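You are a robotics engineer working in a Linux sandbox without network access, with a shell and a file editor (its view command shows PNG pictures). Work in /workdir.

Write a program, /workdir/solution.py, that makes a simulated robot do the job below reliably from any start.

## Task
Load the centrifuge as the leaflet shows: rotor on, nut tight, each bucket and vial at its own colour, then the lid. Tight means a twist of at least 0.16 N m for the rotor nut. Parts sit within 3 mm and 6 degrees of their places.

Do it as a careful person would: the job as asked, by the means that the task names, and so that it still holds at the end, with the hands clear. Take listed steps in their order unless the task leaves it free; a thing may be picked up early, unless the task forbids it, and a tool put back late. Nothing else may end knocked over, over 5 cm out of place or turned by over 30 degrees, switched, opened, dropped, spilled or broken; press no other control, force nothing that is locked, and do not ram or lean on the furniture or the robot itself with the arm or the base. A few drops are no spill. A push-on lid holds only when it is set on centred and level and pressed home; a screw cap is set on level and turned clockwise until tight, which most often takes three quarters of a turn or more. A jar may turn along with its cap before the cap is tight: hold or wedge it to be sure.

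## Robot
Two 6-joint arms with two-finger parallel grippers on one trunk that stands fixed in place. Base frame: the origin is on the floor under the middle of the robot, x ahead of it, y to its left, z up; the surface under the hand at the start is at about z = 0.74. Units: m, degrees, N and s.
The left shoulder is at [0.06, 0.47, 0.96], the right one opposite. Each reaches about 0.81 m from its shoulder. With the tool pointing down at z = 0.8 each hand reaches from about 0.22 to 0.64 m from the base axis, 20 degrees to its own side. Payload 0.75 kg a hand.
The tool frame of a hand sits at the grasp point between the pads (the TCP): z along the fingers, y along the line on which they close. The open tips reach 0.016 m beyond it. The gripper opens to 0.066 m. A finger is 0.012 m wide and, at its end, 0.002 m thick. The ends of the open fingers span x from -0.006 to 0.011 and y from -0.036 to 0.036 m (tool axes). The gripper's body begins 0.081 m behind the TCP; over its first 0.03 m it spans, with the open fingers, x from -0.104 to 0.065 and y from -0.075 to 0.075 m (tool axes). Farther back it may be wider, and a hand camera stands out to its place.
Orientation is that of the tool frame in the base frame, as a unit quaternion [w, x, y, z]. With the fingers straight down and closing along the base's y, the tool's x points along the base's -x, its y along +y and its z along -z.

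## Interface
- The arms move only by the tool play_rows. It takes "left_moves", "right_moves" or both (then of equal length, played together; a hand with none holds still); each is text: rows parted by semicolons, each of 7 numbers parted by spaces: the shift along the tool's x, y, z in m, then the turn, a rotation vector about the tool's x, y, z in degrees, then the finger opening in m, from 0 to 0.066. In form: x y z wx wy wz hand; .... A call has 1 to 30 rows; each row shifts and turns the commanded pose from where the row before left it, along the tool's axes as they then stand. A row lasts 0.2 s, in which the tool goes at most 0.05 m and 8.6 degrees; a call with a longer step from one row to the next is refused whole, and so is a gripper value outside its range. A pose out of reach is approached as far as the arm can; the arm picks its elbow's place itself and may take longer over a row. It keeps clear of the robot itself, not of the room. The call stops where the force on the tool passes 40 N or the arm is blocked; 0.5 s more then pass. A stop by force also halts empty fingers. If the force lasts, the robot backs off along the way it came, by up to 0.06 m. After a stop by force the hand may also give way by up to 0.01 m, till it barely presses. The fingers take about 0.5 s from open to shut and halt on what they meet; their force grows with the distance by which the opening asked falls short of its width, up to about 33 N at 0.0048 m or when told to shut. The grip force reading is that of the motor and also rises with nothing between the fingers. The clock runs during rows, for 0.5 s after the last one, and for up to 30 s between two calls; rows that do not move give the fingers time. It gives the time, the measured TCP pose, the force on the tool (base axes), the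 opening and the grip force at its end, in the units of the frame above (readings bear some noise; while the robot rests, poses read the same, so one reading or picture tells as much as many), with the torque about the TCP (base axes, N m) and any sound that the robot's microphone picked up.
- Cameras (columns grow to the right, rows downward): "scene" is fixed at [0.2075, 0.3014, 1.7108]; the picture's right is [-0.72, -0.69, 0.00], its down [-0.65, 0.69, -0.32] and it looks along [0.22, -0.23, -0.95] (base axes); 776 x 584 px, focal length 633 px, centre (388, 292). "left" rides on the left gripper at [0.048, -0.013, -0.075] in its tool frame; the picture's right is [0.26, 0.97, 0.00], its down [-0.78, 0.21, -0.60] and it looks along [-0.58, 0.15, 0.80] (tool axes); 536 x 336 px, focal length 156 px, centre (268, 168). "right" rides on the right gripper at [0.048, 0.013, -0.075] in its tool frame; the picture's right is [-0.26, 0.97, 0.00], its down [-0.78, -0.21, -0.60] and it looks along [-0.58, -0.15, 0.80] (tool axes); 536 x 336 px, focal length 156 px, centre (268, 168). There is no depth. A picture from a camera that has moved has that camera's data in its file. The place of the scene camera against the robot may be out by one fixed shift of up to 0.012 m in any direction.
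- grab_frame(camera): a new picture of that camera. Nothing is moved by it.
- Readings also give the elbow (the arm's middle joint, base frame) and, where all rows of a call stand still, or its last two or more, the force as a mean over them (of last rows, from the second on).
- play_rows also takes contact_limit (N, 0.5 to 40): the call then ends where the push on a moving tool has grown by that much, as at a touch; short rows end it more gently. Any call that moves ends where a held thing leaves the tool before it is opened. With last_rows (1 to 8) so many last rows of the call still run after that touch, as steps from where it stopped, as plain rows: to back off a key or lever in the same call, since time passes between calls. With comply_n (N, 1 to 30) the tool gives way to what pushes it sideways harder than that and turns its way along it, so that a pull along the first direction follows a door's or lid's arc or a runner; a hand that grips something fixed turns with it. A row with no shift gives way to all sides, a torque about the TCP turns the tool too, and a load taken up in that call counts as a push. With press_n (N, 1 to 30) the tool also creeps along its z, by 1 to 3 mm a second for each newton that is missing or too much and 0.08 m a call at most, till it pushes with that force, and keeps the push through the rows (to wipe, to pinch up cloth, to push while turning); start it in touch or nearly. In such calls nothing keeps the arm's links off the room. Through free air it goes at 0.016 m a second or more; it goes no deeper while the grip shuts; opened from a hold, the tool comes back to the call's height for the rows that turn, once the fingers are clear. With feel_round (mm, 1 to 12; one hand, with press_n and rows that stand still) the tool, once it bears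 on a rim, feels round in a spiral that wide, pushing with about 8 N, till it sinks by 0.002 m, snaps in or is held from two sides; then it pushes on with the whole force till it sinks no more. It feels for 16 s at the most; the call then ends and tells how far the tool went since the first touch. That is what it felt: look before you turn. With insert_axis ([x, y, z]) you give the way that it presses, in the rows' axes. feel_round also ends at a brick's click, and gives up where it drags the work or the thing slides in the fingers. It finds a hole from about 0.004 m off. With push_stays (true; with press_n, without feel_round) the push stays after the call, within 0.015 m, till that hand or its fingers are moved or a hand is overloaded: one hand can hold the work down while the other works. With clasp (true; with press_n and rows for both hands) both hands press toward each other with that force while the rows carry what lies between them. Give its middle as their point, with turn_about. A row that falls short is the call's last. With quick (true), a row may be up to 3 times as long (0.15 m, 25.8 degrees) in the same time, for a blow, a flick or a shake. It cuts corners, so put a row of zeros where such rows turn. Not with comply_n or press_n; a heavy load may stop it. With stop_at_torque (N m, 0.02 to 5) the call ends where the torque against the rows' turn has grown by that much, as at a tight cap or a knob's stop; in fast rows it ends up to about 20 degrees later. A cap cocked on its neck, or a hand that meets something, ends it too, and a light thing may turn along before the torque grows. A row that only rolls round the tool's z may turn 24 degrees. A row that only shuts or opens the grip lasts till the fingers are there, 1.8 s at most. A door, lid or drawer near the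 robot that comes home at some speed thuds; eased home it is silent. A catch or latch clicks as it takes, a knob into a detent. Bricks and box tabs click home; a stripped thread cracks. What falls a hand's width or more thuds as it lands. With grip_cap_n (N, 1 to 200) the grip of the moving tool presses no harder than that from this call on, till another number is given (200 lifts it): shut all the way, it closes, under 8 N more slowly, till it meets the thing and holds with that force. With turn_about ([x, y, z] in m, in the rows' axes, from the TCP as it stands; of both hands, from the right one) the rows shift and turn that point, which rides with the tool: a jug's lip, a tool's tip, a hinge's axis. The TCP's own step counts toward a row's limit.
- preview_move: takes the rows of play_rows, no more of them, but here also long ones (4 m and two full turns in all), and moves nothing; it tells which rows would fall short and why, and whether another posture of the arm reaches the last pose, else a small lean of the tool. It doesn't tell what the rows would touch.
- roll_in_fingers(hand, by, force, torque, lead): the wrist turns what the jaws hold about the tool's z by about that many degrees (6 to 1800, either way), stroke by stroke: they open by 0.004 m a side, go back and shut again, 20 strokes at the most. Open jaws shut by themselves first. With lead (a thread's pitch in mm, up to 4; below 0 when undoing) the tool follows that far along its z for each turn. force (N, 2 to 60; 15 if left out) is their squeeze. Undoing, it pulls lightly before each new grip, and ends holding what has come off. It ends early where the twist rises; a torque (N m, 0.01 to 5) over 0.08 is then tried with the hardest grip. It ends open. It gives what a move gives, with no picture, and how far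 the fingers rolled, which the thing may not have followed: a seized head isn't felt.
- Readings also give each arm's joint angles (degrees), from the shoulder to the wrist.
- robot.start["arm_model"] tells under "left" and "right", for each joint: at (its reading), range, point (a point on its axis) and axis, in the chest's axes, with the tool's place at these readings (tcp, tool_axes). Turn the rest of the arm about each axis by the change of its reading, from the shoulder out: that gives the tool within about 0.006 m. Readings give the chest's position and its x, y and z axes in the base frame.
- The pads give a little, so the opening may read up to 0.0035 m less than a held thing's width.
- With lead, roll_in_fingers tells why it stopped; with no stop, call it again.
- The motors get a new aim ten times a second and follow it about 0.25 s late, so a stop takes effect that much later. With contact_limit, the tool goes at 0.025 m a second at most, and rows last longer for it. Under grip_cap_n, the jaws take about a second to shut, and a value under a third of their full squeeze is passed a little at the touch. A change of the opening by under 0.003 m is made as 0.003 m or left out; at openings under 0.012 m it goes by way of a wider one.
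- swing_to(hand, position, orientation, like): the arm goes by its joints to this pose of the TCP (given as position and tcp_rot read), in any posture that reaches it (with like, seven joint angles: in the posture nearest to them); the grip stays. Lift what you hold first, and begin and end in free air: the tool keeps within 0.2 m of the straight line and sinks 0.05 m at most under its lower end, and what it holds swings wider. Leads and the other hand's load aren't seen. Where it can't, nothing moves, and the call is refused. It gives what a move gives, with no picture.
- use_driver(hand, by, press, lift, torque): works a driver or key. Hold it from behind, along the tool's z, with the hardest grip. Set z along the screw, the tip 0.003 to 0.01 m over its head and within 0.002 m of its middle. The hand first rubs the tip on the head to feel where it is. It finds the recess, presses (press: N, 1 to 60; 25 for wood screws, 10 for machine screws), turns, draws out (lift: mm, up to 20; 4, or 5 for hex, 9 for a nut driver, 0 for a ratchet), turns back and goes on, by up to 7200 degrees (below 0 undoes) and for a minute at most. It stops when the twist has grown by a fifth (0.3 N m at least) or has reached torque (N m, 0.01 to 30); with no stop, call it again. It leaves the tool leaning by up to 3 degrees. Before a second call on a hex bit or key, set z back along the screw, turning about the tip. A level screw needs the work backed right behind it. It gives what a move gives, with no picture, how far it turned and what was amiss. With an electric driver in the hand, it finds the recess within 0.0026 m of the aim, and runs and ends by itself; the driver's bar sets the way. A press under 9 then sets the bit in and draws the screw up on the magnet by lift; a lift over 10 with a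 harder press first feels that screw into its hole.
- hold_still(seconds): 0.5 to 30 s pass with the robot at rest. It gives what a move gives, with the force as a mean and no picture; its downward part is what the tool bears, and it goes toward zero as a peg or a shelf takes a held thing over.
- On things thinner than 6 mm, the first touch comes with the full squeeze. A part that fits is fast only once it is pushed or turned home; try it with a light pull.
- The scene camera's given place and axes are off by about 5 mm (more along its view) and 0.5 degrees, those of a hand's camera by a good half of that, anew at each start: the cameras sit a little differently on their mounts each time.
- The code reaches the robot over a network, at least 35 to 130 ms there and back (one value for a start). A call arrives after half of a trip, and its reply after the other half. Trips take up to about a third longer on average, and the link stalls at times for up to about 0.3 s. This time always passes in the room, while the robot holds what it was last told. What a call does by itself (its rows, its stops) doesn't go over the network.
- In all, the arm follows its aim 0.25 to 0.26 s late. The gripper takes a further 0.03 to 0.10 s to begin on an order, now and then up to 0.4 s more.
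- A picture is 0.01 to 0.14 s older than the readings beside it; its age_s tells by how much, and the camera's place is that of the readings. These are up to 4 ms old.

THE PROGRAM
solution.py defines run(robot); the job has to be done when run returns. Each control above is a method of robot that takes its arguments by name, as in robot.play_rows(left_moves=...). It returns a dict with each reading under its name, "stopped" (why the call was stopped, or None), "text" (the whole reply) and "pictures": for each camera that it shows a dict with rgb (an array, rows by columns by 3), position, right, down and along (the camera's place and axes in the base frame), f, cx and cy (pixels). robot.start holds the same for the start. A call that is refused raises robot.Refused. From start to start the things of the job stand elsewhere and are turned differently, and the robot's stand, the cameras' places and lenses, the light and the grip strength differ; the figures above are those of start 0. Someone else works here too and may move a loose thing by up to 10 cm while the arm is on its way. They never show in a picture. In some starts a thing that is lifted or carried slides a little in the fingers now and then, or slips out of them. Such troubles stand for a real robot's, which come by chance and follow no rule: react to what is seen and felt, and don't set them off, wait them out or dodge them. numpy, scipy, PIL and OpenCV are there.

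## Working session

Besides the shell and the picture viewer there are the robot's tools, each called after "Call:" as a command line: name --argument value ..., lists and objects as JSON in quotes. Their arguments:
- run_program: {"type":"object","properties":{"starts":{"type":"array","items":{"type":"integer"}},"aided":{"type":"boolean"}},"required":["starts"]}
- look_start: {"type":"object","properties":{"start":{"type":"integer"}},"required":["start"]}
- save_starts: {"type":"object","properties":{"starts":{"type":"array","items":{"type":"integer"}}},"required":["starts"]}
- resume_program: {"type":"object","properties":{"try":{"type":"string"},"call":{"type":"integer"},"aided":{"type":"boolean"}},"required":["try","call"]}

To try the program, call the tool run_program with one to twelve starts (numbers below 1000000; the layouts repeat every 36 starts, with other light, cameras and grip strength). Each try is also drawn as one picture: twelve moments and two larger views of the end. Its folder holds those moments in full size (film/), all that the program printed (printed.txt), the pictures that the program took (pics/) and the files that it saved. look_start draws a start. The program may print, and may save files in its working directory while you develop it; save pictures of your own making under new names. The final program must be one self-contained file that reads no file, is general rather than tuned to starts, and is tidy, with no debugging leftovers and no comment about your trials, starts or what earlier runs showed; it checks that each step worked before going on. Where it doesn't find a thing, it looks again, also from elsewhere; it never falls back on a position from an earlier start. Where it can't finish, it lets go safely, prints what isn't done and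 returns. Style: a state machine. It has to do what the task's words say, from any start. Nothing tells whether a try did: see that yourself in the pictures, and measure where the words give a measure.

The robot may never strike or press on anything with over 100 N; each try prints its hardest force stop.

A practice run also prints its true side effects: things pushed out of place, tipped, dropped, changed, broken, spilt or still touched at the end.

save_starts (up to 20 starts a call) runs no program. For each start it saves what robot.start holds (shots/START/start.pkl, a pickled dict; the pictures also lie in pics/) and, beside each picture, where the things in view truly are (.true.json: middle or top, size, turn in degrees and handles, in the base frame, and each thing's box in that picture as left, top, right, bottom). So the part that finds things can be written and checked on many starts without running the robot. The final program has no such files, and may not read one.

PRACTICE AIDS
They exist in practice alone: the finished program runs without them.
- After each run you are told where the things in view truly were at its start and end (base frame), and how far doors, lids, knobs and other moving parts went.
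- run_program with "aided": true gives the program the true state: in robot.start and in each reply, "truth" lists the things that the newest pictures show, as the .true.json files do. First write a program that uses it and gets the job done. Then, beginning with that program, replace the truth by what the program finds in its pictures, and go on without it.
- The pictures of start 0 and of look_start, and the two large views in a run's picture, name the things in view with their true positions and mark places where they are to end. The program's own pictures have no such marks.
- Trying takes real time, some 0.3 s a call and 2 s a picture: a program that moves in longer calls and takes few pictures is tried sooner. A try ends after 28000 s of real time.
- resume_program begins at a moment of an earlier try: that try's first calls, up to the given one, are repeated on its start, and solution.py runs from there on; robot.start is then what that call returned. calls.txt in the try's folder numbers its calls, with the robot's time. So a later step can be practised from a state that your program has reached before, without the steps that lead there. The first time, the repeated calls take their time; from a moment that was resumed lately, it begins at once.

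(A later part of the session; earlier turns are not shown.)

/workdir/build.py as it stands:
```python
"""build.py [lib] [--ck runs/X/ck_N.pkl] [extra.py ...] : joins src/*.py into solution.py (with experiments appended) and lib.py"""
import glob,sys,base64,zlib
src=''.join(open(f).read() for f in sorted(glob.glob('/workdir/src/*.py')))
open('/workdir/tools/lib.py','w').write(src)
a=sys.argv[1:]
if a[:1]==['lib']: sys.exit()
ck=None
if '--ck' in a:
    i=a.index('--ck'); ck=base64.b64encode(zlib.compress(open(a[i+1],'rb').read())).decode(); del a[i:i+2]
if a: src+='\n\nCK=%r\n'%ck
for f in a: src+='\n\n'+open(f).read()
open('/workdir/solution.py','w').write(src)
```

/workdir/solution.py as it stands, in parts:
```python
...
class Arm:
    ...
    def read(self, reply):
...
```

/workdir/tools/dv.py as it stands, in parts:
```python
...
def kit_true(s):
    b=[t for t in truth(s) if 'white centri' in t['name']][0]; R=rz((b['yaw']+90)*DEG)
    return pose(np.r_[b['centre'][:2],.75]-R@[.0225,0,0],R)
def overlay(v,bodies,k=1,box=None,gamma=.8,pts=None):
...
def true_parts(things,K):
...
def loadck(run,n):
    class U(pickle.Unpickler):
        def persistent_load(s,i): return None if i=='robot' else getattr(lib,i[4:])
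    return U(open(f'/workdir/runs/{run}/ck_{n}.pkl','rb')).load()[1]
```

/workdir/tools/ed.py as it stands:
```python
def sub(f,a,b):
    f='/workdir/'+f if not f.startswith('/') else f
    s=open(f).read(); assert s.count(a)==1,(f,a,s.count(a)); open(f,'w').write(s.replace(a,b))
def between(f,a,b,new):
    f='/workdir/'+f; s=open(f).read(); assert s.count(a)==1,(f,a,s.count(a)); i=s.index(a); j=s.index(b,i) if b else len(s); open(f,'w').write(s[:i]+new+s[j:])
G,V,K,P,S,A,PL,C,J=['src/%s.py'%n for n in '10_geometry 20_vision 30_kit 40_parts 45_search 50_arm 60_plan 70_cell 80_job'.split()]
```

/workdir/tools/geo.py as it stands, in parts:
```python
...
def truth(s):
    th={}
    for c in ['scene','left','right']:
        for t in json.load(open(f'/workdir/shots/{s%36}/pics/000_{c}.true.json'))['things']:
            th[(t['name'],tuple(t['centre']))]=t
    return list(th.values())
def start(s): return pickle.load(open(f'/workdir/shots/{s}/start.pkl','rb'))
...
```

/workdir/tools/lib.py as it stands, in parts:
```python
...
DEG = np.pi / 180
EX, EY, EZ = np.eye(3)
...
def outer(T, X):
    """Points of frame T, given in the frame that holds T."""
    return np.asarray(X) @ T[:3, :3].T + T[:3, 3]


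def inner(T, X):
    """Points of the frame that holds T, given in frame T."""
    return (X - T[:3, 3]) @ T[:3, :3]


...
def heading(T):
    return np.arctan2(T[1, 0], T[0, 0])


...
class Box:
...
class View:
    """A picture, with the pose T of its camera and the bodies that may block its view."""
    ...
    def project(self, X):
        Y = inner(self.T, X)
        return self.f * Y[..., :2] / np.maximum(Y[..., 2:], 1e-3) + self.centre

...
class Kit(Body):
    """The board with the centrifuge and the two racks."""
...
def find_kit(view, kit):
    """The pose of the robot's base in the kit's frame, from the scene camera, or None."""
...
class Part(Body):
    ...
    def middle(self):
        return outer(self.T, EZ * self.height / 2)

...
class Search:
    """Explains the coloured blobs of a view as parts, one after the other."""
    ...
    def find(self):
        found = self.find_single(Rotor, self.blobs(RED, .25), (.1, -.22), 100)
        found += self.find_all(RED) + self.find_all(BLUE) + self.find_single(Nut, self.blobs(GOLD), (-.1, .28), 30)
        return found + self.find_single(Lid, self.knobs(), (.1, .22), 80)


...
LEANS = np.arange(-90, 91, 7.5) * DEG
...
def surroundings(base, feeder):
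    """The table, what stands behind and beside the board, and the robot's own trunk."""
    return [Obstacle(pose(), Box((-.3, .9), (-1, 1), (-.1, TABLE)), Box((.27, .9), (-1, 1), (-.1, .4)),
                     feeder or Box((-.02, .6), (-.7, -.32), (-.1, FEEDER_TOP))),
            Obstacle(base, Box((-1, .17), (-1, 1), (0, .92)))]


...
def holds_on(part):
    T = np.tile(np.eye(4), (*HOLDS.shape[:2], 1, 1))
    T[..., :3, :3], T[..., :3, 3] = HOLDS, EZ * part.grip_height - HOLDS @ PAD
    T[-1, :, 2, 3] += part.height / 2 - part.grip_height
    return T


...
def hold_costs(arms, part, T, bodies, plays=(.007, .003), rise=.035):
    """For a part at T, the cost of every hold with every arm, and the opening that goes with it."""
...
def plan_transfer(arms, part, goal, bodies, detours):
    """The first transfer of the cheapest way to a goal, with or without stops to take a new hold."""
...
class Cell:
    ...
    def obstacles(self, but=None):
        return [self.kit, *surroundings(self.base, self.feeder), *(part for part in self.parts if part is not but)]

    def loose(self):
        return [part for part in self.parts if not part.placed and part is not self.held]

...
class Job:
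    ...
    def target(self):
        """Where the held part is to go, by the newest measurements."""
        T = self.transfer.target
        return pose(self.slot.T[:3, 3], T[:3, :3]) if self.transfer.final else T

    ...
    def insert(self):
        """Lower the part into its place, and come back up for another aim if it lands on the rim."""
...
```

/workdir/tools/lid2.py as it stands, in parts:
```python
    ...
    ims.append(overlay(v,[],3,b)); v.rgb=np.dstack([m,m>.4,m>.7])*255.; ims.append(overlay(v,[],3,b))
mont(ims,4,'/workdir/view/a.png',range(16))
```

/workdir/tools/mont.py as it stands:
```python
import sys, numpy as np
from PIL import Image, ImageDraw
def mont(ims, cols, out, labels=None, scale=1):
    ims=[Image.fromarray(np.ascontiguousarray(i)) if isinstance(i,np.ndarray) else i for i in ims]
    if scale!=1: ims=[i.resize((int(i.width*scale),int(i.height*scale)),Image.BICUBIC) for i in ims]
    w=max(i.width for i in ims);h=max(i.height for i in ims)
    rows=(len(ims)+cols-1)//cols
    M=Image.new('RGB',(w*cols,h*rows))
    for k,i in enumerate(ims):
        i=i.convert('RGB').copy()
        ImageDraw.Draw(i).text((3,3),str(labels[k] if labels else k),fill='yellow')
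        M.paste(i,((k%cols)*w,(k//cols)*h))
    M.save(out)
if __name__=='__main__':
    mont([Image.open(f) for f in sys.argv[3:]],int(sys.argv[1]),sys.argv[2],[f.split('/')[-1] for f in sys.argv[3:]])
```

```bash
cd /workdir && cat src/20_vision.py; cat exp/harness.py; cat tools/routes.py; cat tools/sum.py
```

```text
# ---------------------------------------------------------------- pictures and edges

LIGHT, DARK, GREEN, RED, BLUE, GOLD, GLASS = range(7)
CHANNELS = np.float32([[1 / 3, 1 / 3, 1 / 3], [-1 / 3, -1 / 3, -1 / 3], [-1.3, 1, -.2],
                       [1, -.7, -.3], [-.8, -.2, 1], [.7, .3, -1], [0, -2, 2]])

# One row for each sample of an edge: its place, the step to the next sample along the
# edge, a direction to the side where its channel is higher, and that channel.
PLACE, ALONG, INSIDE, CHANNEL = slice(0, 3), slice(3, 6), slice(6, 9), 9


def edge_rows(X, along, inside, channel):
    return np.hstack([*np.broadcast_arrays(X, along, inside), np.full((len(X), 1), channel)])


def line(a, b, inside, channel, spacing=0.003):
    a, b = np.array(a, float), np.array(b, float)
    n = max(int(norm(b - a) / spacing), 2)
    return edge_rows(a + (np.arange(n)[:, None] + .5) / n * (b - a), (b - a) / n, inside, channel)


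def circle(radius, z, channel, at=(0, 0), within=True):
    """A level circle whose channel is higher within it, or else round it."""
    n = int(np.clip(radius * 2 * np.pi / 0.0015, 16, 150))
    a = (np.arange(n) + .5) * 2 * np.pi / n
    out = np.c_[np.cos(a), np.sin(a), 0 * a]
    return edge_rows(radius * out + [*at, z], np.cross(EZ, out) * radius * 2 * np.pi / n,
                     -out if within else out, channel)


def rectangle(xs, ys, z, channel, spacing=0.003):
    corners = np.array([(xs[i], ys[j], z) for i, j in ((0, 0), (1, 0), (1, 1), (0, 1))])
    return np.vstack([line(a, b, np.cross(EZ, unit(b - a)), channel, spacing)
                      for a, b in zip(corners, np.roll(corners, -1, 0))])


def outline(tube, eye, channel):
    """The silhouette of a cylinder as seen from eye."""
    rows = []
    for z, face_seen in ((tube.bottom, eye[2] < tube.bottom), (tube.top, eye[2] > tube.top)):
        ring = circle(tube.radius, z, channel)
        side_seen = ((eye - ring[:, PLACE]) * ring[:, INSIDE]).sum(1) < 0
        rows.append(ring[side_seen != face_seen])
    if norm(eye[:2]) > tube.radius:
        for side in (-1, 1):
            a = np.arctan2(eye[1], eye[0]) + side * np.arccos(tube.radius / norm(eye[:2]))
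            x, y = tube.radius * np.cos(a), tube.radius * np.sin(a)
            rows.append(line((x, y, tube.bottom), (x, y, tube.top), EZ, channel, 0.0015))
    rows = np.vstack(rows)
    rows[:, INSIDE] = unit([0, 0, (tube.bottom + tube.top) / 2] - rows[:, PLACE])
    return rows


def placed(T, rows):
    R = T[:3, :3].T
    return np.c_[outer(T, rows[:, PLACE]), rows[:, ALONG] @ R, rows[:, INSIDE] @ R, rows[:, CHANNEL]]


def dome(radius, eye, channel):
    """The silhouette of the lower half of a ball that rests on the origin."""
    towards = eye - EZ * radius
    share = radius / norm(towards)
    rows = placed(pose(EZ * radius + towards * share ** 2, between(EZ, unit(towards))),
                  circle(radius * np.sqrt(max(1 - share ** 2, 0)), 0, channel))
    return rows[rows[:, 2] < radius]


def hidden(solids, eye, X, reach=1.0):
    out = np.zeros(len(X), bool)
    for solid in solids:
        out |= solid.hides(eye, X, reach)
    return out


class Body:
    """Something with a pose, solids that block the view, and edges to look for."""
    solids = ()

    def __init__(self, T):
        self.T = T

    def hides(self, eye, X):
        return hidden(self.solids, inner(self.T, eye), inner(self.T, X))

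    def distance(self, X):
        X = inner(self.T, X)
        return np.min([solid.distance(X) for solid in self.solids], 0)


class View:
    """A picture, with the pose T of its camera and the bodies that may block its view."""

    def __init__(self, picture):
        rgb = np.float32(picture["rgb"])
        u, _, v = np.linalg.svd(np.c_[picture["right"], picture["down"], picture["along"]])
        self.given = pose(picture["position"], u @ v)
        self.T, self.blockers = self.given, []
        self.f, self.centre = picture["f"], np.array([picture["cx"], picture["cy"]]) - .5
        self.size = np.array(rgb.shape[1::-1])
        self.rgb = cv2.GaussianBlur(rgb, (0, 0), .6) * np.float32(np.clip(160 / np.percentile(rgb, 90), .7, 1.8))

    @property
    def eye(self):
        return self.T[:3, 3]

    def project(self, X):
        Y = inner(self.T, X)
        return self.f * Y[..., :2] / np.maximum(Y[..., 2:], 1e-3) + self.centre

    def on_level(self, pixels, z):
        """Where the rays through pixels meet the level z."""
        flat = (pixels - self.centre) / self.f
        rays = np.concatenate([flat, np.ones_like(flat[..., :1])], -1) @ self.T[:3, :3].T
        return self.eye + rays * (z - self.eye[2]) / np.minimum(rays[..., 2:], -1e-3)

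    def sees(self, X, but=None):
        u = self.project(X)
        ok = (inner(self.T, X)[:, 2] > 0.02) & (u > 3).all(1) & (u < self.size - 4).all(1)
        for body in self.blockers:
            if body is not but and ok.any():
                ok[ok] = ~body.hides(self.eye, X[ok])
        return ok

    def edges_of(self, body):
        """The body's edge samples that this view should show, some pixels apart."""
        rows = placed(body.T, body.edges(inner(body.T, self.eye)))
        rows = rows[self.sees(rows[:, PLACE] + .003 * unit(self.eye - rows[:, PLACE]), body)]
        length = norm(self.project(rows[:, PLACE] + rows[:, ALONG]) - self.project(rows[:, PLACE]))
        return rows[np.diff(np.cumsum(np.minimum(length / body.sample_pixels, 1)) // 1, prepend=0) > 0]

    def normals(self, rows):
        """Pixels of edge samples, their normals there, and the pixels gained per metre of shift."""
        X = rows[:, PLACE]
        u = self.project(X)
        tangent = unit(self.project(X + .01 * rows[:, ALONG]) - u)
        n = tangent[:, ::-1] * [1, -1]
        n *= np.where(((self.project(X + 1e-4 * rows[:, INSIDE]) - u) * n).sum(1) < 0, -1, 1)[:, None]
        gain = np.c_[n * self.f, -(n * (u - self.centre)).sum(1)] / inner(self.T, X)[:, 2:]
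        return u, n, gain @ self.T[:3, :3].T

    def rises(self, rows, u, n, reach):
        """Offsets along the normals, and how steeply each sample's channel rises there."""
        offsets = np.arange(-np.ceil(reach) - 1, np.ceil(reach) + 1.1, .5)
        colours = 0
        for aside in (-1, 0, 1):
            at = (u + aside * n[:, ::-1] * [1, -1])[:, None] + offsets[:, None] * n[:, None]
            colours = colours + cv2.remap(self.rgb, np.float32(at), None, cv2.INTER_CUBIC, None, cv2.BORDER_REPLICATE) / 3
        slopes, channel = colours[:, 2:] - colours[:, :-2], rows[:, CHANNEL].astype(int)
        rises = np.einsum("ijk,ik->ij", slopes, CHANNELS[channel])
        # Colour is blurred more than brightness, so brightness sharpens a colour's edge.
        return offsets[1:-1], rises + (channel > DARK)[:, None] * np.clip(rises / 5, 0, 1) * abs(slopes.mean(2))


Fit = namedtuple("Fit", "step cov hits samples")


def lever(gain, arm):
    return np.c_[gain, np.cross(arm, gain)]


def best_guess(J, offsets, rises, cov, faint):
    """The step, about as large as cov allows, that brings most samples onto rising edges."""
    peaks = np.float32(np.clip(rises / (3 * faint[:, None]), 0, 1) * (rises >= np.maximum(
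        np.roll(rises, 1, 1), np.roll(rises, -1, 1))))
    root = np.linalg.cholesky(cov)
    A = J @ root
    random = np.random.default_rng(0)
    scatter, index = np.eye(len(cov)), np.arange(len(J))
    seeds = np.zeros((1, len(cov)))
    for turn in range(7):
        blur = max(np.sqrt(np.median((A @ scatter * A).sum(1))) / (5 if turn == 0 else 3), .7)
        reach = np.arange(-int(6 * blur), int(6 * blur) + 1)
        near = np.max([np.roll(peaks, k, 1) * np.exp(-k * k / (8 * blur ** 2)) for k in reach[::max(int(blur), 1)]], 0)
        near[:, [0, -1]] = 0
        count = 2500 if turn == 0 else 600
        tries = np.vstack([seeds, seeds[random.integers(len(seeds), size=count)]
                           + random.normal(size=(count, len(cov))) @ np.linalg.cholesky(scatter).T])
        bins = np.clip(np.rint((tries @ A.T - offsets[0]) * 2).astype(int), 0, len(offsets) - 1)
        score = near[index, bins].sum(1) - (tries ** 2).sum(1) * (.2 + len(J) / 400)
        seeds = tries[np.argsort(-score)[:12]]
        scatter = np.linalg.inv(np.eye(len(cov)) + A.T @ A / len(J) / blur ** 2 * 1.5) * .6
    return root @ seeds[0]


def align(view, fixed=(), camera_cov=None, loose=None, loose_cov=None):
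    """Move the camera and one loose body, as their covariances allow, till the edges match.

    The result's step and cov hold six numbers for the camera, then six for the body;
    hits and samples count the edge samples of the fixed bodies, then of the loose one.
    """
    prior = np.zeros((12, 12))
    if camera_cov is not None:
        prior[:6, :6] = camera_cov
    if loose:
        prior[6:, 6:] = loose_cov
    # The unknowns are counted in standard deviations along the directions that are free.
    sizes, directions = np.linalg.eigh(prior)
    modes = directions[:, sizes > 1e-12] * np.sqrt(sizes[sizes > 1e-12])
    bodies = [*fixed, *([loose] if loose else [])]
    first = [view.T, loose.T if loose else None]
    weight = cov = np.eye(modes.shape[1])
    step = np.zeros(len(cov))
    hits = samples = (0, 0)
    for stage in ("search", "search", 3.0, 2.0, 1.5, 1.5):
        groups = [view.edges_of(body) for body in bodies]
        rows = np.vstack(groups)
        if len(rows) < 5:
            break
        sizes = [len(group) for group in groups]
        mine = np.repeat([body is loose for body in bodies], sizes)
        faint = np.repeat([body.faint for body in bodies], sizes)
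        u, n, gain = view.normals(rows)
        J = np.c_[-lever(gain, rows[:, PLACE] - view.eye), np.zeros((len(rows), 6))]
        if loose:
            J[mine, 6:] = lever(gain, rows[:, PLACE] - loose.T[:3, 3])[mine]
        J = J @ modes
        if stage == "search":
            spread = np.sqrt(np.percentile((J @ cov * J).sum(1), 75))
            if spread > 1.0:
                some = slice(None, None, len(rows) // 350 + 1)
                offsets, rises = view.rises(rows[some], u[some], n[some], min(3 * spread + 2, 60))
                step = step + best_guess(J[some], offsets, rises, cov, faint[some])
            cov = np.linalg.inv(weight + J.T @ J / len(J) / max(spread / 2, 1) ** 2)
        else:
            offsets, rises = view.rises(rows, u, n, stage)
            k = np.argmax((rises * np.exp(-.5 * (offsets / stage) ** 2))[:, 1:-1], 1) + 1
            before, peak, after = (rises[np.arange(len(k)), k + d] for d in (-1, 0, 1))
            error = offsets[k] + np.clip(.25 * (before - after) / np.minimum(before - 2 * peak + after, -1e-6), -.5, .5)
            trust = np.clip(peak / faint - .7, 0, 1) * (peak > .9 * np.maximum(before, after))
            change = 0 * step
            for _ in range(6):
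                w = trust / (1 + ((error - J @ change) / (stage / 3)) ** 2) ** 2 / .8 ** 2
                cov = np.linalg.inv(weight + J.T @ (J * w[:, None]))
                change = cov @ (J.T @ (w * error) - step)
            step = step + change
            good = (trust > .3) & (abs(error - J @ change) < .8)
            hits, samples = ((good & ~mine).sum(), (good & mine).sum()), ((~mine).sum(), mine.sum())
        view.T = nudged(first[0], modes[:6] @ step)
        if loose:
            loose.T = nudged(first[1], modes[6:] @ step)
    return Fit(modes @ step, modes @ cov @ modes.T, hits, samples)
import pickle,io,base64,zlib,builtins,traceback,time
np.set_printoptions(precision=1, suppress=True, linewidth=200)
MOST_SETBACKS=6; MAXREAL=2100
class Rec:
    def __init__(s, robot):
        s._r, s.start, s.Refused = robot, robot.start, robot.Refused
        s.f = open('log.pkl', 'wb'); pickle.dump(('start', {}, robot.start), s.f); s.n = 0; s.real=0; s.t0=time.time(); s.last = robot.start
    def __getattr__(s, name):
        def call(**k):
            t0=time.time()
            if t0-s.t0>MAXREAL: raise KeyboardInterrupt
            try: r = getattr(s._r, name)(**k)
            except s.Refused as e: tr('REFUSED',name,str(e)[:300]); raise
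            s.n += 1; s.real+=time.time()-t0
            if 'time' in r: s.last = r
            if name!='grab_frame':
                r2={a:b for a,b in r.items() if a!='pictures'}
                odd=[(a,b) for a,b in r.items() if not a.startswith(('left_','right_','chest')) and a not in('text','pictures','truth','time') and b and 'joints allow' not in a and a!='stops so far']
                if odd: tr('   !!',str(odd)[:300])
            else: r2=r
            pickle.dump((name, k, r2, s.n), s.f); s.f.flush(); return r
        return call
VIEWS=open('views.pkl','wb'); TRACE=open('trace.txt','w'); REC=None
def tr(*a): builtins.print('%3d'%(REC.n if REC else 0),*a,file=TRACE,flush=True)
def desc(bs): return [(type(b).__name__,getattr(b,'colour',None),b.T,getattr(b,'opening',None)) for b in bs]
def dbg(v,bodies,tag=''):
    pickle.dump(dict(n=REC.n,tag=tag,T=v.T,bodies=desc(bodies),blockers=desc(v.blockers)),VIEWS); VIEWS.flush()
def ck(obj):
    class P(pickle.Pickler):
        def persistent_id(s,o):
            if o is REC: return 'robot'
            if isinstance(o,type) and o.__module__==Kit.__module__: return 'cls:'+o.__name__
            if o is Transfer: return 'cls:Transfer'
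    with open('ck_%d.pkl'%REC.n,'wb') as f: P(f).dump((REC.n,obj))
def unck():
    class U(pickle.Unpickler):
        def persistent_load(s,i): return REC if i=='robot' else globals()[i[4:]]
    REC.n,obj=U(io.BytesIO(zlib.decompress(base64.b64decode(CK)))).load(); return obj
def mm(x): return str(np.round(np.array(x)*1000,1))
def pp(p): return '%s%s t%.0f d%.0f'%(p,(p.middle*1000).round(),tilt(p.T)/DEG,p.detail)
def around(cls,name):
    def deco(f):
        orig=getattr(cls,name); setattr(cls,name,lambda s,*a,**k:f(orig,s,*a,**k))
    return deco
FITS=[]
_align=align
def align(*a,**k): f=_align(*a,**k); FITS.append(f); return f
@around(Cell,'look')
def _(o,c,a,part=None,cov=None):
    t0=a.tool; p0=part.T if part else None; del FITS[:]
    try: v,seen=o(c,a,part,cov)
    except Setback: tr('  look FAILED',['%d/%d'%(f.hits[0],f.samples[0]) for f in FITS]); raise
    f=FITS[-1]; e=gap(t0,a.tool)
    s='  look%s %d/%d d'%('2'*(len(FITS)>1),f.hits[0],f.samples[0])+mm(e[:3])+'%.1f'%(norm(e[3:])/DEG)
    if part: s+=' %s %d/%d '%(part.kind,f.hits[1],f.samples[1])+mm(f.step[6:9])+'%.1f'%(norm(f.step[9:])/DEG)+' z%.1f'%(part.T[2,3]*1000)
    tr(s); dbg(v,[c.kit]+[p for p in (part,) if p]); return v,seen
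@around(Cell,'look_in_hand')
def _(o,c,a,v):
    h0,k0=c.in_hand,c.as_taken; del FITS[:]; o(c,a,v); e=gap(c.as_taken,c.in_hand)
    s='    held '+' '.join('%d/%d'%(f.hits[1],f.samples[1]) for f in FITS)+mm(e[:3])+str(e[3:]/DEG)
    if k0 is not c.as_taken: e=gap(k0,c.as_taken); s+=' SLID'+mm(e[:3])+str(e[3:]/DEG)
    if JOB.state in('insert','set_down'): s+=' off'+mm(gap(JOB.target(),c.held.T)[:3])+'t%.1f'%(tilt(c.held.T)/DEG)
    tr(s); T=c.held.T; c.held.T=v.T@inverse(a.mount)@c.in_hand; dbg(v,[c.kit,c.held]+([JOB.slot.carrier.part] if JOB.slot.carrier and JOB.state=='insert' else [])); c.held.T=T
@around(Cell,'take_stock')
def _(o,c,v,*a):
    old=list(c.parts); o(c,v,*a)
    tr('  stock -',[pp(p) for p in old if p not in c.parts and not any(str(q)==str(p) and norm(q.middle-p.middle)<.004 and abs(tilt(p.T)-tilt(q.T))<.15 for q in c.parts)],
       '+',[pp(p) for p in c.parts if p not in old and not any(str(q)==str(p) and norm(q.middle-p.middle)<.004 and abs(tilt(p.T)-tilt(q.T))<.15 for q in old)])
    dbg(v,[c.kit]+c.parts)
@around(Arm,'move')
def _(o,a,*P,**k):
    o(a,*P,**k); e=gap(P[-1],a.tool); tr('  move err' if k.get('free',True) else '  STAB err',mm(e[:3]),'%.1f'%(norm(e[3:])/DEG),'F',a.force,'tq%.2f'%a.torque[2],'op%.1f'%(a.opening*1000))
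def state(name):
    @around(Job,name)
    def _(o,j):
        j.state=name
        if name in('choose','insert'): ck(j)
        tr('==',name,'t%.0f'%REC.last['time'],pp(j.part) if name in('approach','check') else '')
        if name=='approach':
            g=j.transfer; tr('  plan',g.arm.side,'lean %.0f cost %.1f op%.0f'%(np.arcsin(-g.hold[2,0])/DEG,g.cost,g.opening*1000),mm(g.target[:3,3]),g.height,g.final)
        try: return o(j)
        except (Setback,REC.Refused) as e: tr('SETBACK',e); raise
for n in 'survey review search choose approach grasp set_down insert release check tighten recover put_aside finish'.split(): state(n)
def resume(j):
    return getattr(j,j.state)
def run(robot):
    global REC,JOB
    REC=Rec(robot); JOB=unck() if CK else Job(REC)
    if CK:
        first=resume(JOB); survey=JOB.survey
        def once(): del JOB.survey; return first()
        JOB.survey=once
    try: JOB.run()
    except KeyboardInterrupt: tr('CUT'); builtins.print('cut')
    except Exception: tr(traceback.format_exc()); builtins.print(traceback.format_exc()[-600:])
    tr('END real %.0f of %.0f'%(REC.real,time.time()-REC.t0),JOB.setbacks)
from dv import *
from multiprocessing import Pool
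def one(s):
    K=kit_true(s); parts=true_parts(truth(s),K); rb=Fake(start(s)); arms=[Arm(rb,x) for x in('left','right')]
    for a in arms: a.base=inverse(K)
    for p in parts:
        t=p.info['tilt']
        if t>33:
            m=p.middle; R=rz((p.info['yaw']+90)*DEG-heading(K))
            if (R[:,0]@m<0)==(FLIP==0): R=R@rz(np.pi)
            R=R@ry(t*DEG); p.T=pose(m-R[:,2]*p.height/2,R)
    kit=Kit(); sur=surroundings(inverse(K),Box((-.02,.6),(-.7,-.345),(-.1,.066))); out=[]; t0=time.time()
    stages=[[(Rotor,None,SPINDLE)],[(Nut,None,SPINDLE)]]+[[(S,c,tuple(np.add(SPINDLE,at))) for c,at in Rotor.holes] for S in(Bucket,Vial)]+[[(Lid,None,SPINDLE)]]
    for slots in stages:
        it=0
        while slots:
            it+=1
            pairs=[(sl,p) for sl in [max(slots,key=lambda sl:min(norm(a.root(a.errors)[:2,3]-sl[2]) for a in arms))] for p in parts if not p.placed and type(p) is sl[0] and p.colour==sl[1]]
            def plan(sl,p,d): return plan_transfer(arms,p,pose((*sl[2],p.seat)),[kit,*sur]+[q for q in parts if q is not p],d),sl,p
            g,sl,p=min((plan(*x,False) for x in pairs),key=lambda x:x[0].cost)
            if g.cost>STOP_COST+3:
                g,sl,p=min((plan(*x,True) for x in pairs),key=lambda x:x[0].cost)
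            if not np.isfinite(g.cost) or it>14: out.append('NOPLAN '+str(p)); break
            lean=np.arcsin(-g.hold[2,0])/DEG
            out.append('%s%s%s%.0f/%.0f%s'%(p.kind[-3] if p.kind=='rotor nut' else p.kind[0],'~' if p.lying else '',g.arm.side[0].upper(),lean,g.cost,('^%d'%(g.height*1000) if g.height>.006 else '') if g.final else '>(%d,%d,%d%s)'%(*g.target[:3,3]*1000,' ly' if tilt(g.target)>.5 else '')))
            p.T=g.target
            if g.final: p.placed=True; slots.remove(sl)
    return '%d %.0fs '%(s,time.time()-t0)+' '.join(o for o in out if ALL or len(o)>6 or o[0] in 'rnl')
ALL=0
FLIP=int(sys.argv[2]) if len(sys.argv)>2 else 0
for o in Pool(2).imap(one,eval(sys.argv[1])): print(o,flush=True)
import sys,re
for run in sys.argv[1:]:
    L=open(f'/workdir/runs/{run}/trace.txt').read().split('\n'); print('#',run); cur=''; st=''
    for i,l in enumerate(L):
        m=re.match(r' *(\d+) == (\w+) t(\d+) ?(.*)',l)
        if m:
            st=m[2]
            if st in('approach','tighten','survey','finish','put_aside'):
                if cur: print(cur)
                cur='%s %s'%(m[1],m[4].split('[')[0]+(' t'+m[4].split(' t')[1].split()[0] if m[4] and ' t0' not in m[4] else '') if st=='approach' else st.upper())
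        elif ' plan ' in l: w=l.split(); cur+=' %s%s/%s%s'%(w[2][0].upper(),w[4],w[6],'' if w[-1]=='True' else ' STAGE')
        elif 'SETBACK' in l: cur+=' !!%s:%s'%(l.split()[0],l.split('SETBACK')[1][:70])
        elif 'END' in l or 'CUT' in l or 'Error' in l: print(cur); cur=l[:40]
        elif ' held ' in l:
            if 'SLID' in l: cur+=' slid'+re.sub(r' +',' ',re.search(r'SLID(\[.*?\]\[.*?\])',l)[1])
            if st=='insert':
                o=[float(x) for x in re.search(r'off\[(.*?)\]',l)[1].split()]
                if 'STAB' in L[i-2]: cur+=' (%.1f %.1f %.0f)'%tuple(o)
        elif 'stock' in l and not l.endswith('[] + []') and int(l.split()[0])>3: cur+=' '+re.sub(r' +',' ',l.split('stock')[1]).replace("'",'').replace('.','')[:150]
        elif 'look2' in l: cur+=' look2'
        elif '!!' in l and 'stopped' not in l: cur+=' '+l.split('!!')[1][:80]
        elif '!!' in l and st=='tighten': cur+=' stop@'+l.split()[0]
    print(cur)
```

```bash
cd /workdir/tools && python sum.py 023_start23 023_start3 | cut -c1-260; ls ../runs | tail -8; nproc; cat ../exp/prev.py
```

```text
# 023_start23
0 SURVEY
14 rotor R38/7.4 (-0.4 -0.4 12) (0.5 0.4 1)
38 rotor nut L15/11.2 STAGE
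59 rotor nut R38/6.0 (0.8 0.4 7) (0.8 0.4 7)
86 TIGHTEN stop@250 stop@262 stop@267
269 blue bucket R-52/14.4 (0.4 0.3 28) (1.1 1.5 20) (1.3 0.2 29) (-0.0 -0.3 11)
304 red bucket R7/14.4 STAGE
325 red bucket L52/9.4 slid[ 1.1 -0.2 -0.6][ 0.3 0.1 -0.4] (-0.6 0.9 26) (1.2 -0.1 6)
351 red bucket R38/4.7 slid[ 0.7 -0.3 -0.9][ 0.4 0.5 -0.3] (0.6 0.8 28) (0.7 0.1 6)
377 blue bucket R30/3.6 (-0.1 -0.3 27) (0.5 -0.6 6)
402 blue vial L15/16.7 STAGE slid[ 0.7 -1.2 -0. ][ 1.1 0.8 -0.3]
424 blue vial R52/11.4 (0.0 1.8 37) (0.3 1.9 14)
449 red vial R45/9.4 (0.4 1.2 36) (0.5 -0.1 13)
474 red vial R45/8.1 (1.2 -0.5 35) (0.3 -1.2 4)
498 blue vial t90 L38/13.8 STAGE slid[ 0.3 -1.1 -0.4][ 0.8 0.4 -0.6]
521 blue vial R30/3.6 slid[ 0.4 0.7 -0.2][-0.8 0.6 0.4] (0.7 0.7 36) (0.8 0.6 4)
549 lid L-60/12.7 (0.6 0.3 2) (0.6 0.1 2)
577 FINISH
578 END real 1444 of 1572 []
# 023_start3
0 SURVEY
14 rotor R23/6.2 STAGE
33 rotor L7/0.5 (-0.1 -0.2 10) (-0.2 -0.2 -0)
60 rotor nut L7/0.9 (0.2 -0.3 5) (0.2 -0.3 5)
84 TIGHTEN stop@180 stop@187
189 red bucket R30/3.1 slid[-1.2 0.9 0.9][-1.1 -1.5 0.6] slid[ 1.1 0.3 -0.5][-0.3 1.2 0.2] (0.1 0.2 27) (-1.3 0.9 5)
214 blue bucket L23/1.4 slid[ 0. -1. -0.9][ 1. -0.5 -0.4] (-0.1 0.0 27) (0.8 0.6 6)
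241 red bucket R0/5.1 STAGE
261 red bucket L7/0.1 slid[-2.8 -0. 0.9][ 0. -3.3 -0. ] (1.2 -2.8 28) (-1.1 -0.0 4)
288 blue bucket R30/3.8 (0.3 -0.6 26) (0.4 -2.0 2)
314 blue vial L15/1.0 (-1.0 2.0 31) (-0.8 -0.1 4)
339 red vial L15/0.9 (0.6 0.2 36) (0.5 -0.4 3)
365 blue vial L7/0.3 (-0.1 0.2 34) slid[2.1 0.2 0.7][-0.2 2.8 0. ] (-1.8 2.9 1)
391 red vial t85 L-82/11.5 STAGE  [('left hand out of reach, approached as far as the arm can', "row 3 (row 3: th !!396: the left arm could not reach its aim
398 SURVEY
404 red vial t88 L-82/12.9 STAGE  [('left hand out of reach, approached as far as the arm can', "row 2 (row 2: th !!409: the left arm could not reach its aim
411 SURVEY
417 red vial t88 L-82/12.3 STAGE  [('left hand out of reach, approached as far as the arm can', "row 3 (row 3: th !!422: the left arm could not reach its aim
424 SURVEY
430 red vial t88 L-82/12.6 STAGE  [('left hand out of reach, approached as far as the arm can', "row 3 (row 3: th !!435: the left arm could not reach its aim
437 SURVEY
443 red vial t88 L-82/12.7 STAGE  [('left hand out of reach, approached as far as the arm can', "row 3 (row 3: th !!448: the left arm could not reach its aim
450 SURVEY
456 red vial t88 L-82/12.6 STAGE  [('left hand out of reach, approached as far as the arm can', "row 3 (row 3: th !!461: the left arm could not reach its aim
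463 SURVEY
469 red vial t87 L-82/12.5 STAGE  [('left hand out of reach, approached as far as the arm can', "row 3 (row 3: th !!474: the left arm could not reach its aim
476 FINISH
477 END real 1187 of 1336 ['the left arm
021_start0
021_start7
022_start7
023_start2
023_start23
023_start3
023_start4
024_start3
2
import re,pickle
def run(robot):
    out=[]
    for side in ('left','right'):
        a=Arm(robot,side)
        for y,z in ((.19,.755),(.12,.755),(.28,.755),(.19,.80)) if side=='left' else ((-.2,.755),):
            for h in range(0,360,45):
                for lean in ((-20,0,20) if abs(y)>.15 and abs(y)<.25 and z<.78 else (0,)):
                    R=ry(-lean*DEG)@rz(h*DEG)@ry(np.pi)
                    for op in (.032,):
                        cur=a.reading; rows=[]
                        for T in (pose((.36,y,.9),R),pose((.36,y,z),R),pose((.12,y,z),R)):
                            d=inverse(cur)@T; cur=T; rows.append(' '.join('%.5f'%x for x in (*d[:3,3],*rotvec(d[:3,:3])/DEG,op)))
                        r=robot.preview_move(**{side+'_moves':'; '.join(rows)}); out.append((side,y,z,h,lean,R,r['text']))
    print(list(r.keys())); print(r['text'][:600])
    pickle.dump(out,open('prev.pkl','wb'))
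```

```bash
cd /workdir/tools && python - <<'E'
from ed import *
sub(PL,"Box((-1, .17), (-1, 1), (0, .92))","Box((-1, .17), (-1, 1), (0, .858))")
E
cd .. && python build.py lib && cd tools && time python routes.py "[0,3,11,19,23,27,33,4,8,13,24,26,29,34]"
```

```text
0 42s rR30/4 nL15/2 bR0/5>(-125,-90,0) v~L-82/19>(-68,78,55) lL23/1
3 44s rR45/8 nL15/1 bR0/5>(-125,-90,0) NOPLAN red vial lL15/0
11 36s rR45/7 nL7/0 v~L-82/17>(-68,78,55) lL7/0
19 72s rR7/0 nL7/5>(-125,90,0) nR7/0 v~L-82/20>(-68,-78,55) NOPLAN red vial lL38/5
23 70s rR45/7 nL15/11>(-125,90,0) nR38/6 bR52/15^20 bR7/13>(-125,-45,0) vL15/16>(-125,90,0) vR52/11^12 v~L45/15>(-125,-45,0) lL-60/12
27 29s rR30/7>(-152,0,0) rL15/1 nL15/1 v~L-82/13>(-68,78,55) lL15/1
33 43s rR30/3 nL38/5 bR30/7^13 bR30/6^13 vL0/9>(-125,90,0) v~L-75/14>(-68,78,55) lL38/5
4 59s rR38/6 n~L38/13>(-125,-90,0) nL38/4 bR45/13^20 b~R-60/11>(-125,-45,0) bR0/7>(-125,-45,0) vL45/9^12 lL38/5
8 34s rR15/0 nL30/4 b~R38/11>(-125,90,0) lL30/3
13 42s rR38/5 nL15/1 bR0/5>(-125,-90,0) b~R90/16>(-68,-78,55) lL15/1
24 29s rR38/5 nL15/2 b~R90/27>(-68,-78,55) lL23/1
26 31s rR23/7>(-152,0,0) rL15/1 nL15/1 b~R-75/12>(-68,-78,55) lL23/1
29 51s rR7/0 n~L38/8>(-125,0,0) nR7/0 b~R90/18>(-68,-78,55) lR45/8
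34 40s rR30/3 nL30/5 bR38/9^13 bR0/7>(-125,-90,0) NOPLAN blue bucket lL30/4
real	5m21.319s
user	10m17.848s
sys	0m9.931s
```

```bash
cd /workdir/tools && cat dv.py | head -70; ls ../runs/023_start3 | grep ck; grep -n "391\|39[2-7] " ../runs/023_start3/trace.txt | head -20 | cut -c1-330
```

```text
import sys,pickle,json,time
sys.path.insert(0,'/workdir/tools')
from lib import *
import lib
from mont import mont
from geo import truth,start
np.set_printoptions(precision=2,suppress=True,linewidth=200)
def kit_true(s):
    b=[t for t in truth(s) if 'white centri' in t['name']][0]; R=rz((b['yaw']+90)*DEG)
    return pose(np.r_[b['centre'][:2],.75]-R@[.0225,0,0],R)
def overlay(v,bodies,k=1,box=None,gamma=.8,pts=None):
    im=cv2.resize((255*np.clip(v.rgb/255,0,1)**gamma).astype(np.uint8),None,fx=k,fy=k,interpolation=cv2.INTER_CUBIC)
    P=[v.project(v.edges_of(b)[:,:3]) for b in bodies]+([pts] if pts is not None else [])
    for i,U in enumerate(P):
        for u in (U+.5)*k-.5:
            if abs(u).max()<1e4: cv2.circle(im,(int(u[0]*16),int(u[1]*16)),8 if k<3 else 14,[(255,255,0),(0,255,255),(255,0,255)][min(i,2)],-1,cv2.LINE_AA,4)
    if box is not None:
        x0,y0,x1,y1=[int(b) for b in box]; out=np.zeros(((y1-y0)*k,(x1-x0)*k,3),np.uint8); c=im[max(0,y0*k):max(0,y1*k),max(0,x0*k):max(0,x1*k)]
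        out[max(0,-y0*k):max(0,-y0*k)+c.shape[0],max(0,-x0*k):max(0,-x0*k)+c.shape[1]]=c; im=out
    return im
KINDS={'rotor':Rotor,'nut':Nut,'bucket':Bucket,'vial':Vial,'lid':Lid}
def true_parts(things,K):
    out=[]
    for t in things:
        n=t['name'].split()
        if n[-1] in KINDS and 'size' in t:
            p=KINDS[n[-1]](None,n[0] if n[0] in COLOURS else None); p.info=t
            c=inner(K,np.array(t['centre'])); R=rz((t['yaw']+90)*DEG-heading(K)) if n[-1]=='rotor' else np.eye(3)
            p.T=pose(c-R[:,2]*p.height/2,R); out.append(p)
    return out
class Fake:
    class Refused(Exception): pass
    def __init__(s,st): s.start=st
def load(path):
    out=[]
    with open(path,'rb') as f:
        while True:
            try: out.append(pickle.load(f))
            except Exception: return out
def loadlog(run):
    L=load(f'/workdir/runs/{run}/log.pkl'); return {(e[3] if len(e)>3 else i):e for i,e in enumerate(L)}
def mk(d):
    n,col,T,op=d
    if n=='Kit': return Kit()
    if n=='Fingers': return Fingers(T,op)
    return getattr(lib,n)(T,col)
def getview(L,d):
    v=View(list(L[d['n']][2]['pictures'].values())[0]); v.T=d['T']; v.blockers=[mk(b) for b in d['blockers']]
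    bs=[]
    for b in d['bodies']:
        same=[x for x,y in zip(v.blockers,d['blockers']) if y[0]==b[0] and np.allclose(y[2],b[2])]
        bs.append(same[0] if same else mk(b))
    return v,bs
def show(run,ns,k=2,box=(140,20,400,230),cols=3,marks=True,out='view/a.png',gamma=.8):
    L=loadlog(run); V={d['n']:d for d in load(f'/workdir/runs/{run}/views.pkl')}; ims=[]
    for n in ns:
        if n in V: v,bs=getview(L,V[n])
        else: v,bs=View(list(L[n][2]['pictures'].values())[0]),[]
        ims.append(overlay(v,bs if marks else [],k,box,gamma))
    mont(ims,cols,'/workdir/'+out,ns)
def loadck(run,n):
    class U(pickle.Unpickler):
        def persistent_load(s,i): return None if i=='robot' else getattr(lib,i[4:])
    return U(open(f'/workdir/runs/{run}/ck_{n}.pkl','rb')).load()[1]
ck_14.pkl
ck_189.pkl
ck_200.pkl
ck_214.pkl
ck_227.pkl
ck_241.pkl
ck_261.pkl
ck_274.pkl
ck_288.pkl
ck_300.pkl
ck_314.pkl
ck_325.pkl
ck_33.pkl
ck_339.pkl
ck_351.pkl
ck_365.pkl
ck_377.pkl
ck_391.pkl
ck_404.pkl
ck_417.pkl
ck_430.pkl
ck_443.pkl
ck_456.pkl
ck_46.pkl
ck_469.pkl
ck_60.pkl
ck_70.pkl
ck_84.pkl
358:327   look 391/511 d[-1.6  1.1 -0.1]0.4
448:391   look 438/558 d[ 0.1  0.  -0. ]0.1 vial 36/45 [ 1.4 -0.7  0.9]1.2 z69.9
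449:391 == choose t640 
450:391 == approach t640 red vial[-191.  139.   -2.] t85 d599
451:391   plan left lean -82 cost 11.5 op32 [-68.  78.  55.] 0.0 False
452:393   look 23/35 d[-0.3 -0.  -0.3]0.1
453:393   stock - [] + []
454:393 == grasp t651 
455:394   move err [-0.5 -2.1  1.4] 0.4 F [ 0.7 -1.5  4. ] tq0.04 op31.4
456:395   look 8/8 d[-0.9 -0.  -1.1]0.1 vial 79/88 [-1.2 -0.2 -0.6]0.4 z-3.0
457:396    !! [('left hand out of reach, approached as far as the arm can', "row 3 (row 3: the arm would meet the robot's body; short by 0.006 m and 0.0 degrees)")]
458:396 SETBACK the left arm could not reach its aim
459:396 == recover t656 
```

```bash
cd /workdir/tools && python - <<'E'
from dv import *
for s in [0,3,11,19,23,27,33,4,8,13,24,26,29,34,1,15,35]:
    K=kit_true(s); parts=true_parts(truth(s),K)
    for p in parts:
        if p.info['tilt']>33: print(s,p,'base',outer(K,p.middle).round(3),'kit',p.middle.round(3),'tilt',p.info['tilt'],'yaw',p.info['yaw'],'K',K[:2,3].round(3),round(heading(K)/DEG))
E
```

```text
0 blue vial base [0.27 0.21 0.75] kit [-0.19  0.16 -0.  ] tilt 88 yaw 112.0 K [0.46 0.05] -1
3 red vial base [0.26 0.2  0.75] kit [-0.19  0.14 -0.  ] tilt 88 yaw -91.0 K [0.46 0.07] 4
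11 blue vial base [0.29 0.35 0.75] kit [-0.19  0.22 -0.  ] tilt 88 yaw 80.0 K [0.46 0.11] -6
19 red vial base [0.41 0.05 0.76] kit [-0.01  0.14  0.01] tilt 88 yaw 138.0 K [ 0.43 -0.09] 4
19 red vial base [0.37 0.01 0.76] kit [-0.05  0.11  0.01] tilt 88 yaw -84.0 K [ 0.43 -0.09] 4
23 blue vial base [0.39 0.19 0.75] kit [-0.19  0.23 -0.  ] tilt 88 yaw 86.0 K [ 0.59 -0.04] 1
27 red vial base [0.33 0.3  0.75] kit [-0.19  0.17 -0.  ] tilt 88 yaw 81.0 K [0.5  0.12] -6
33 red vial base [0.3  0.15 0.75] kit [-0.19  0.18 -0.  ] tilt 88 yaw -96.0 K [ 0.5  -0.03] 1
4 blue bucket base [ 0.35 -0.13  0.75] kit [-0.19 -0.12  0.  ] tilt 83 yaw 175.0 K [0.53 0.01] 5
4 rotor nut base [0.38 0.3  0.75] kit [-0.13  0.31  0.  ] tilt 48 yaw 160.0 K [0.53 0.01] 5
8 red bucket base [ 0.32 -0.38  0.75] kit [-0.11 -0.34  0.  ] tilt 83 yaw -11.0 K [ 0.44 -0.04] -2
13 blue bucket base [ 0.27 -0.13  0.75] kit [-0.19 -0.2   0.  ] tilt 83 yaw 104.0 K [0.46 0.06] -2
24 blue bucket base [ 0.41 -0.28  0.75] kit [-0.06 -0.34  0.  ] tilt 83 yaw 8.0 K [0.48 0.06] -2
26 red bucket base [ 0.29 -0.16  0.75] kit [-0.2  -0.26  0.  ] tilt 83 yaw 95.0 K [0.5  0.09] -1
29 red bucket base [ 0.26 -0.34  0.75] kit [-0.2 -0.2  0. ] tilt 83 yaw -76.0 K [ 0.46 -0.14] 2
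29 rotor nut base [0.36 0.17 0.75] kit [-0.09  0.31  0.  ] tilt 49 yaw -6.0 K [ 0.46 -0.14] 2
34 blue bucket base [ 0.46 -0.35  0.75] kit [-0.04 -0.34  0.  ] tilt 83 yaw -120.0 K [ 0.5  -0.01] 1
1 rotor nut base [0.42 0.37 0.75] kit [-0.1   0.31  0.  ] tilt 90 yaw 160.0 K [0.51 0.06] -2
15 rotor nut base [0.33 0.35 0.75] kit [-0.09  0.31  0.  ] tilt 49 yaw -132.0 K [0.44 0.05] 4
```

```bash
cd /workdir/tools && cat > /tmp/t1.py <<'E'
import sys; sys.path.insert(0,'/workdir/tools')
from dv import *
j=loadck('023_start3',391); c=j.cell
for a in c.arms: a.shunned=[]
p=c.loose(); print([ (str(x),x.middle.round(3),x.T[:3,2].round(2)) for x in p])
p=[x for x in p if x.kind=='vial'][0]
print('cap in base',inner(c.base,outer(p.T,EZ*.055)))
tk,op=hold_costs(c.arms,p,p.T,c.obstacles(p))
for a,l,h in np.argwhere(np.isfinite(tk)):
    T=p.T@holds_on(p)[l,h]
    print(a,'lean',(LEANS[l]/DEG if l<len(LEANS) else 'end'),h*10,round(tk[a,l,h],1),'z',T[:3,2],'x',T[:3,0])
g=plan_transfer(c.arms,p,j.stages[3][2].T,c.obstacles(p),True); print(g.cost,g.target[:3,3],g.final)
E
python /tmp/t1.py
```

```text
[('red vial', array([-0.19,  0.14, -0.  ]), array([-0.99,  0.1 ,  0.09])), ('lid', array([0.08, 0.22, 0.03]), array([0., 0., 1.]))]
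cap in base [0.24 0.2  0.75]
0 lean -90.0 170 3.9 z [-0.07  0.18 -0.98] x [-0.99  0.1   0.09]
0 lean -90.0 180 0.2 z [-0.09  0.01 -1.  ] x [-0.99  0.1   0.09]
0 lean -90.0 190 4.0 z [-0.11 -0.17 -0.98] x [-0.99  0.1   0.09]
0 lean 90.0 0 2.0 z [-0.09  0.01 -1.  ] x [ 0.99 -0.1  -0.09]
14.152659827361006 [-0.07 -0.08  0.06] False
```

```bash
cd /workdir/tools && cat > /tmp/t2.py <<'E'
import sys; sys.path.insert(0,'/workdir/tools')
from dv import *
ims=[];labs=[]
for s in [19,34,24,8]:
    K=kit_true(s); v=View(start(s)['pictures']['scene']); kit=Kit(); b=find_kit(v,kit)
    for p in true_parts(truth(s),K):
        if p.info['tilt']>33 and p.kind!='rotor nut':
            u=v.project(p.middle); ims.append(overlay(v,[],4,(u[0]-55,u[1]-45,u[0]+55,u[1]+45))); labs.append(s); break
    print(s,[(str(p),p.middle.round(3),p.T[:3,2].round(2)) for p in Search(v,kit,[]).find() if p.lying])
mont(ims,2,'/workdir/view/a.png',labs)
E
python /tmp/t2.py
```

```text
19 [('red vial', array([-0.05,  0.11,  0.01]), array([ 1.  , -0.04,  0.04]))]
34 [('red vial', array([ 0.26, -0.19, -0.  ]), array([-0.18, -0.98,  0.  ])), ('blue vial', array([-0.06, -0.3 ,  0.01]), array([ 0.4 , -0.91,  0.03]))]
24 []
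8 [('red bucket', array([-0.11, -0.34,  0.  ]), array([-0.14, -0.98,  0.12]))]
```

View /workdir/view/a.png

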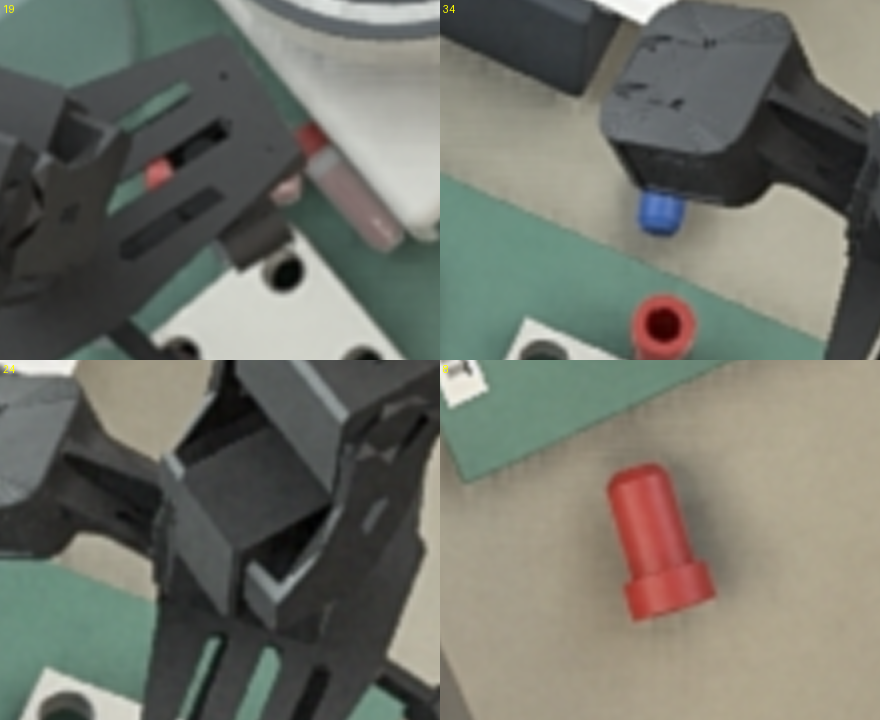

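```bash
cd /workdir && sed -i 's/MAXREAL=2100/MAXREAL=5000/' exp/harness.py && python build.py exp/harness.py && python -c "import ast;ast.parse(open('solution.py').read())"
```

```text
(no output)
```

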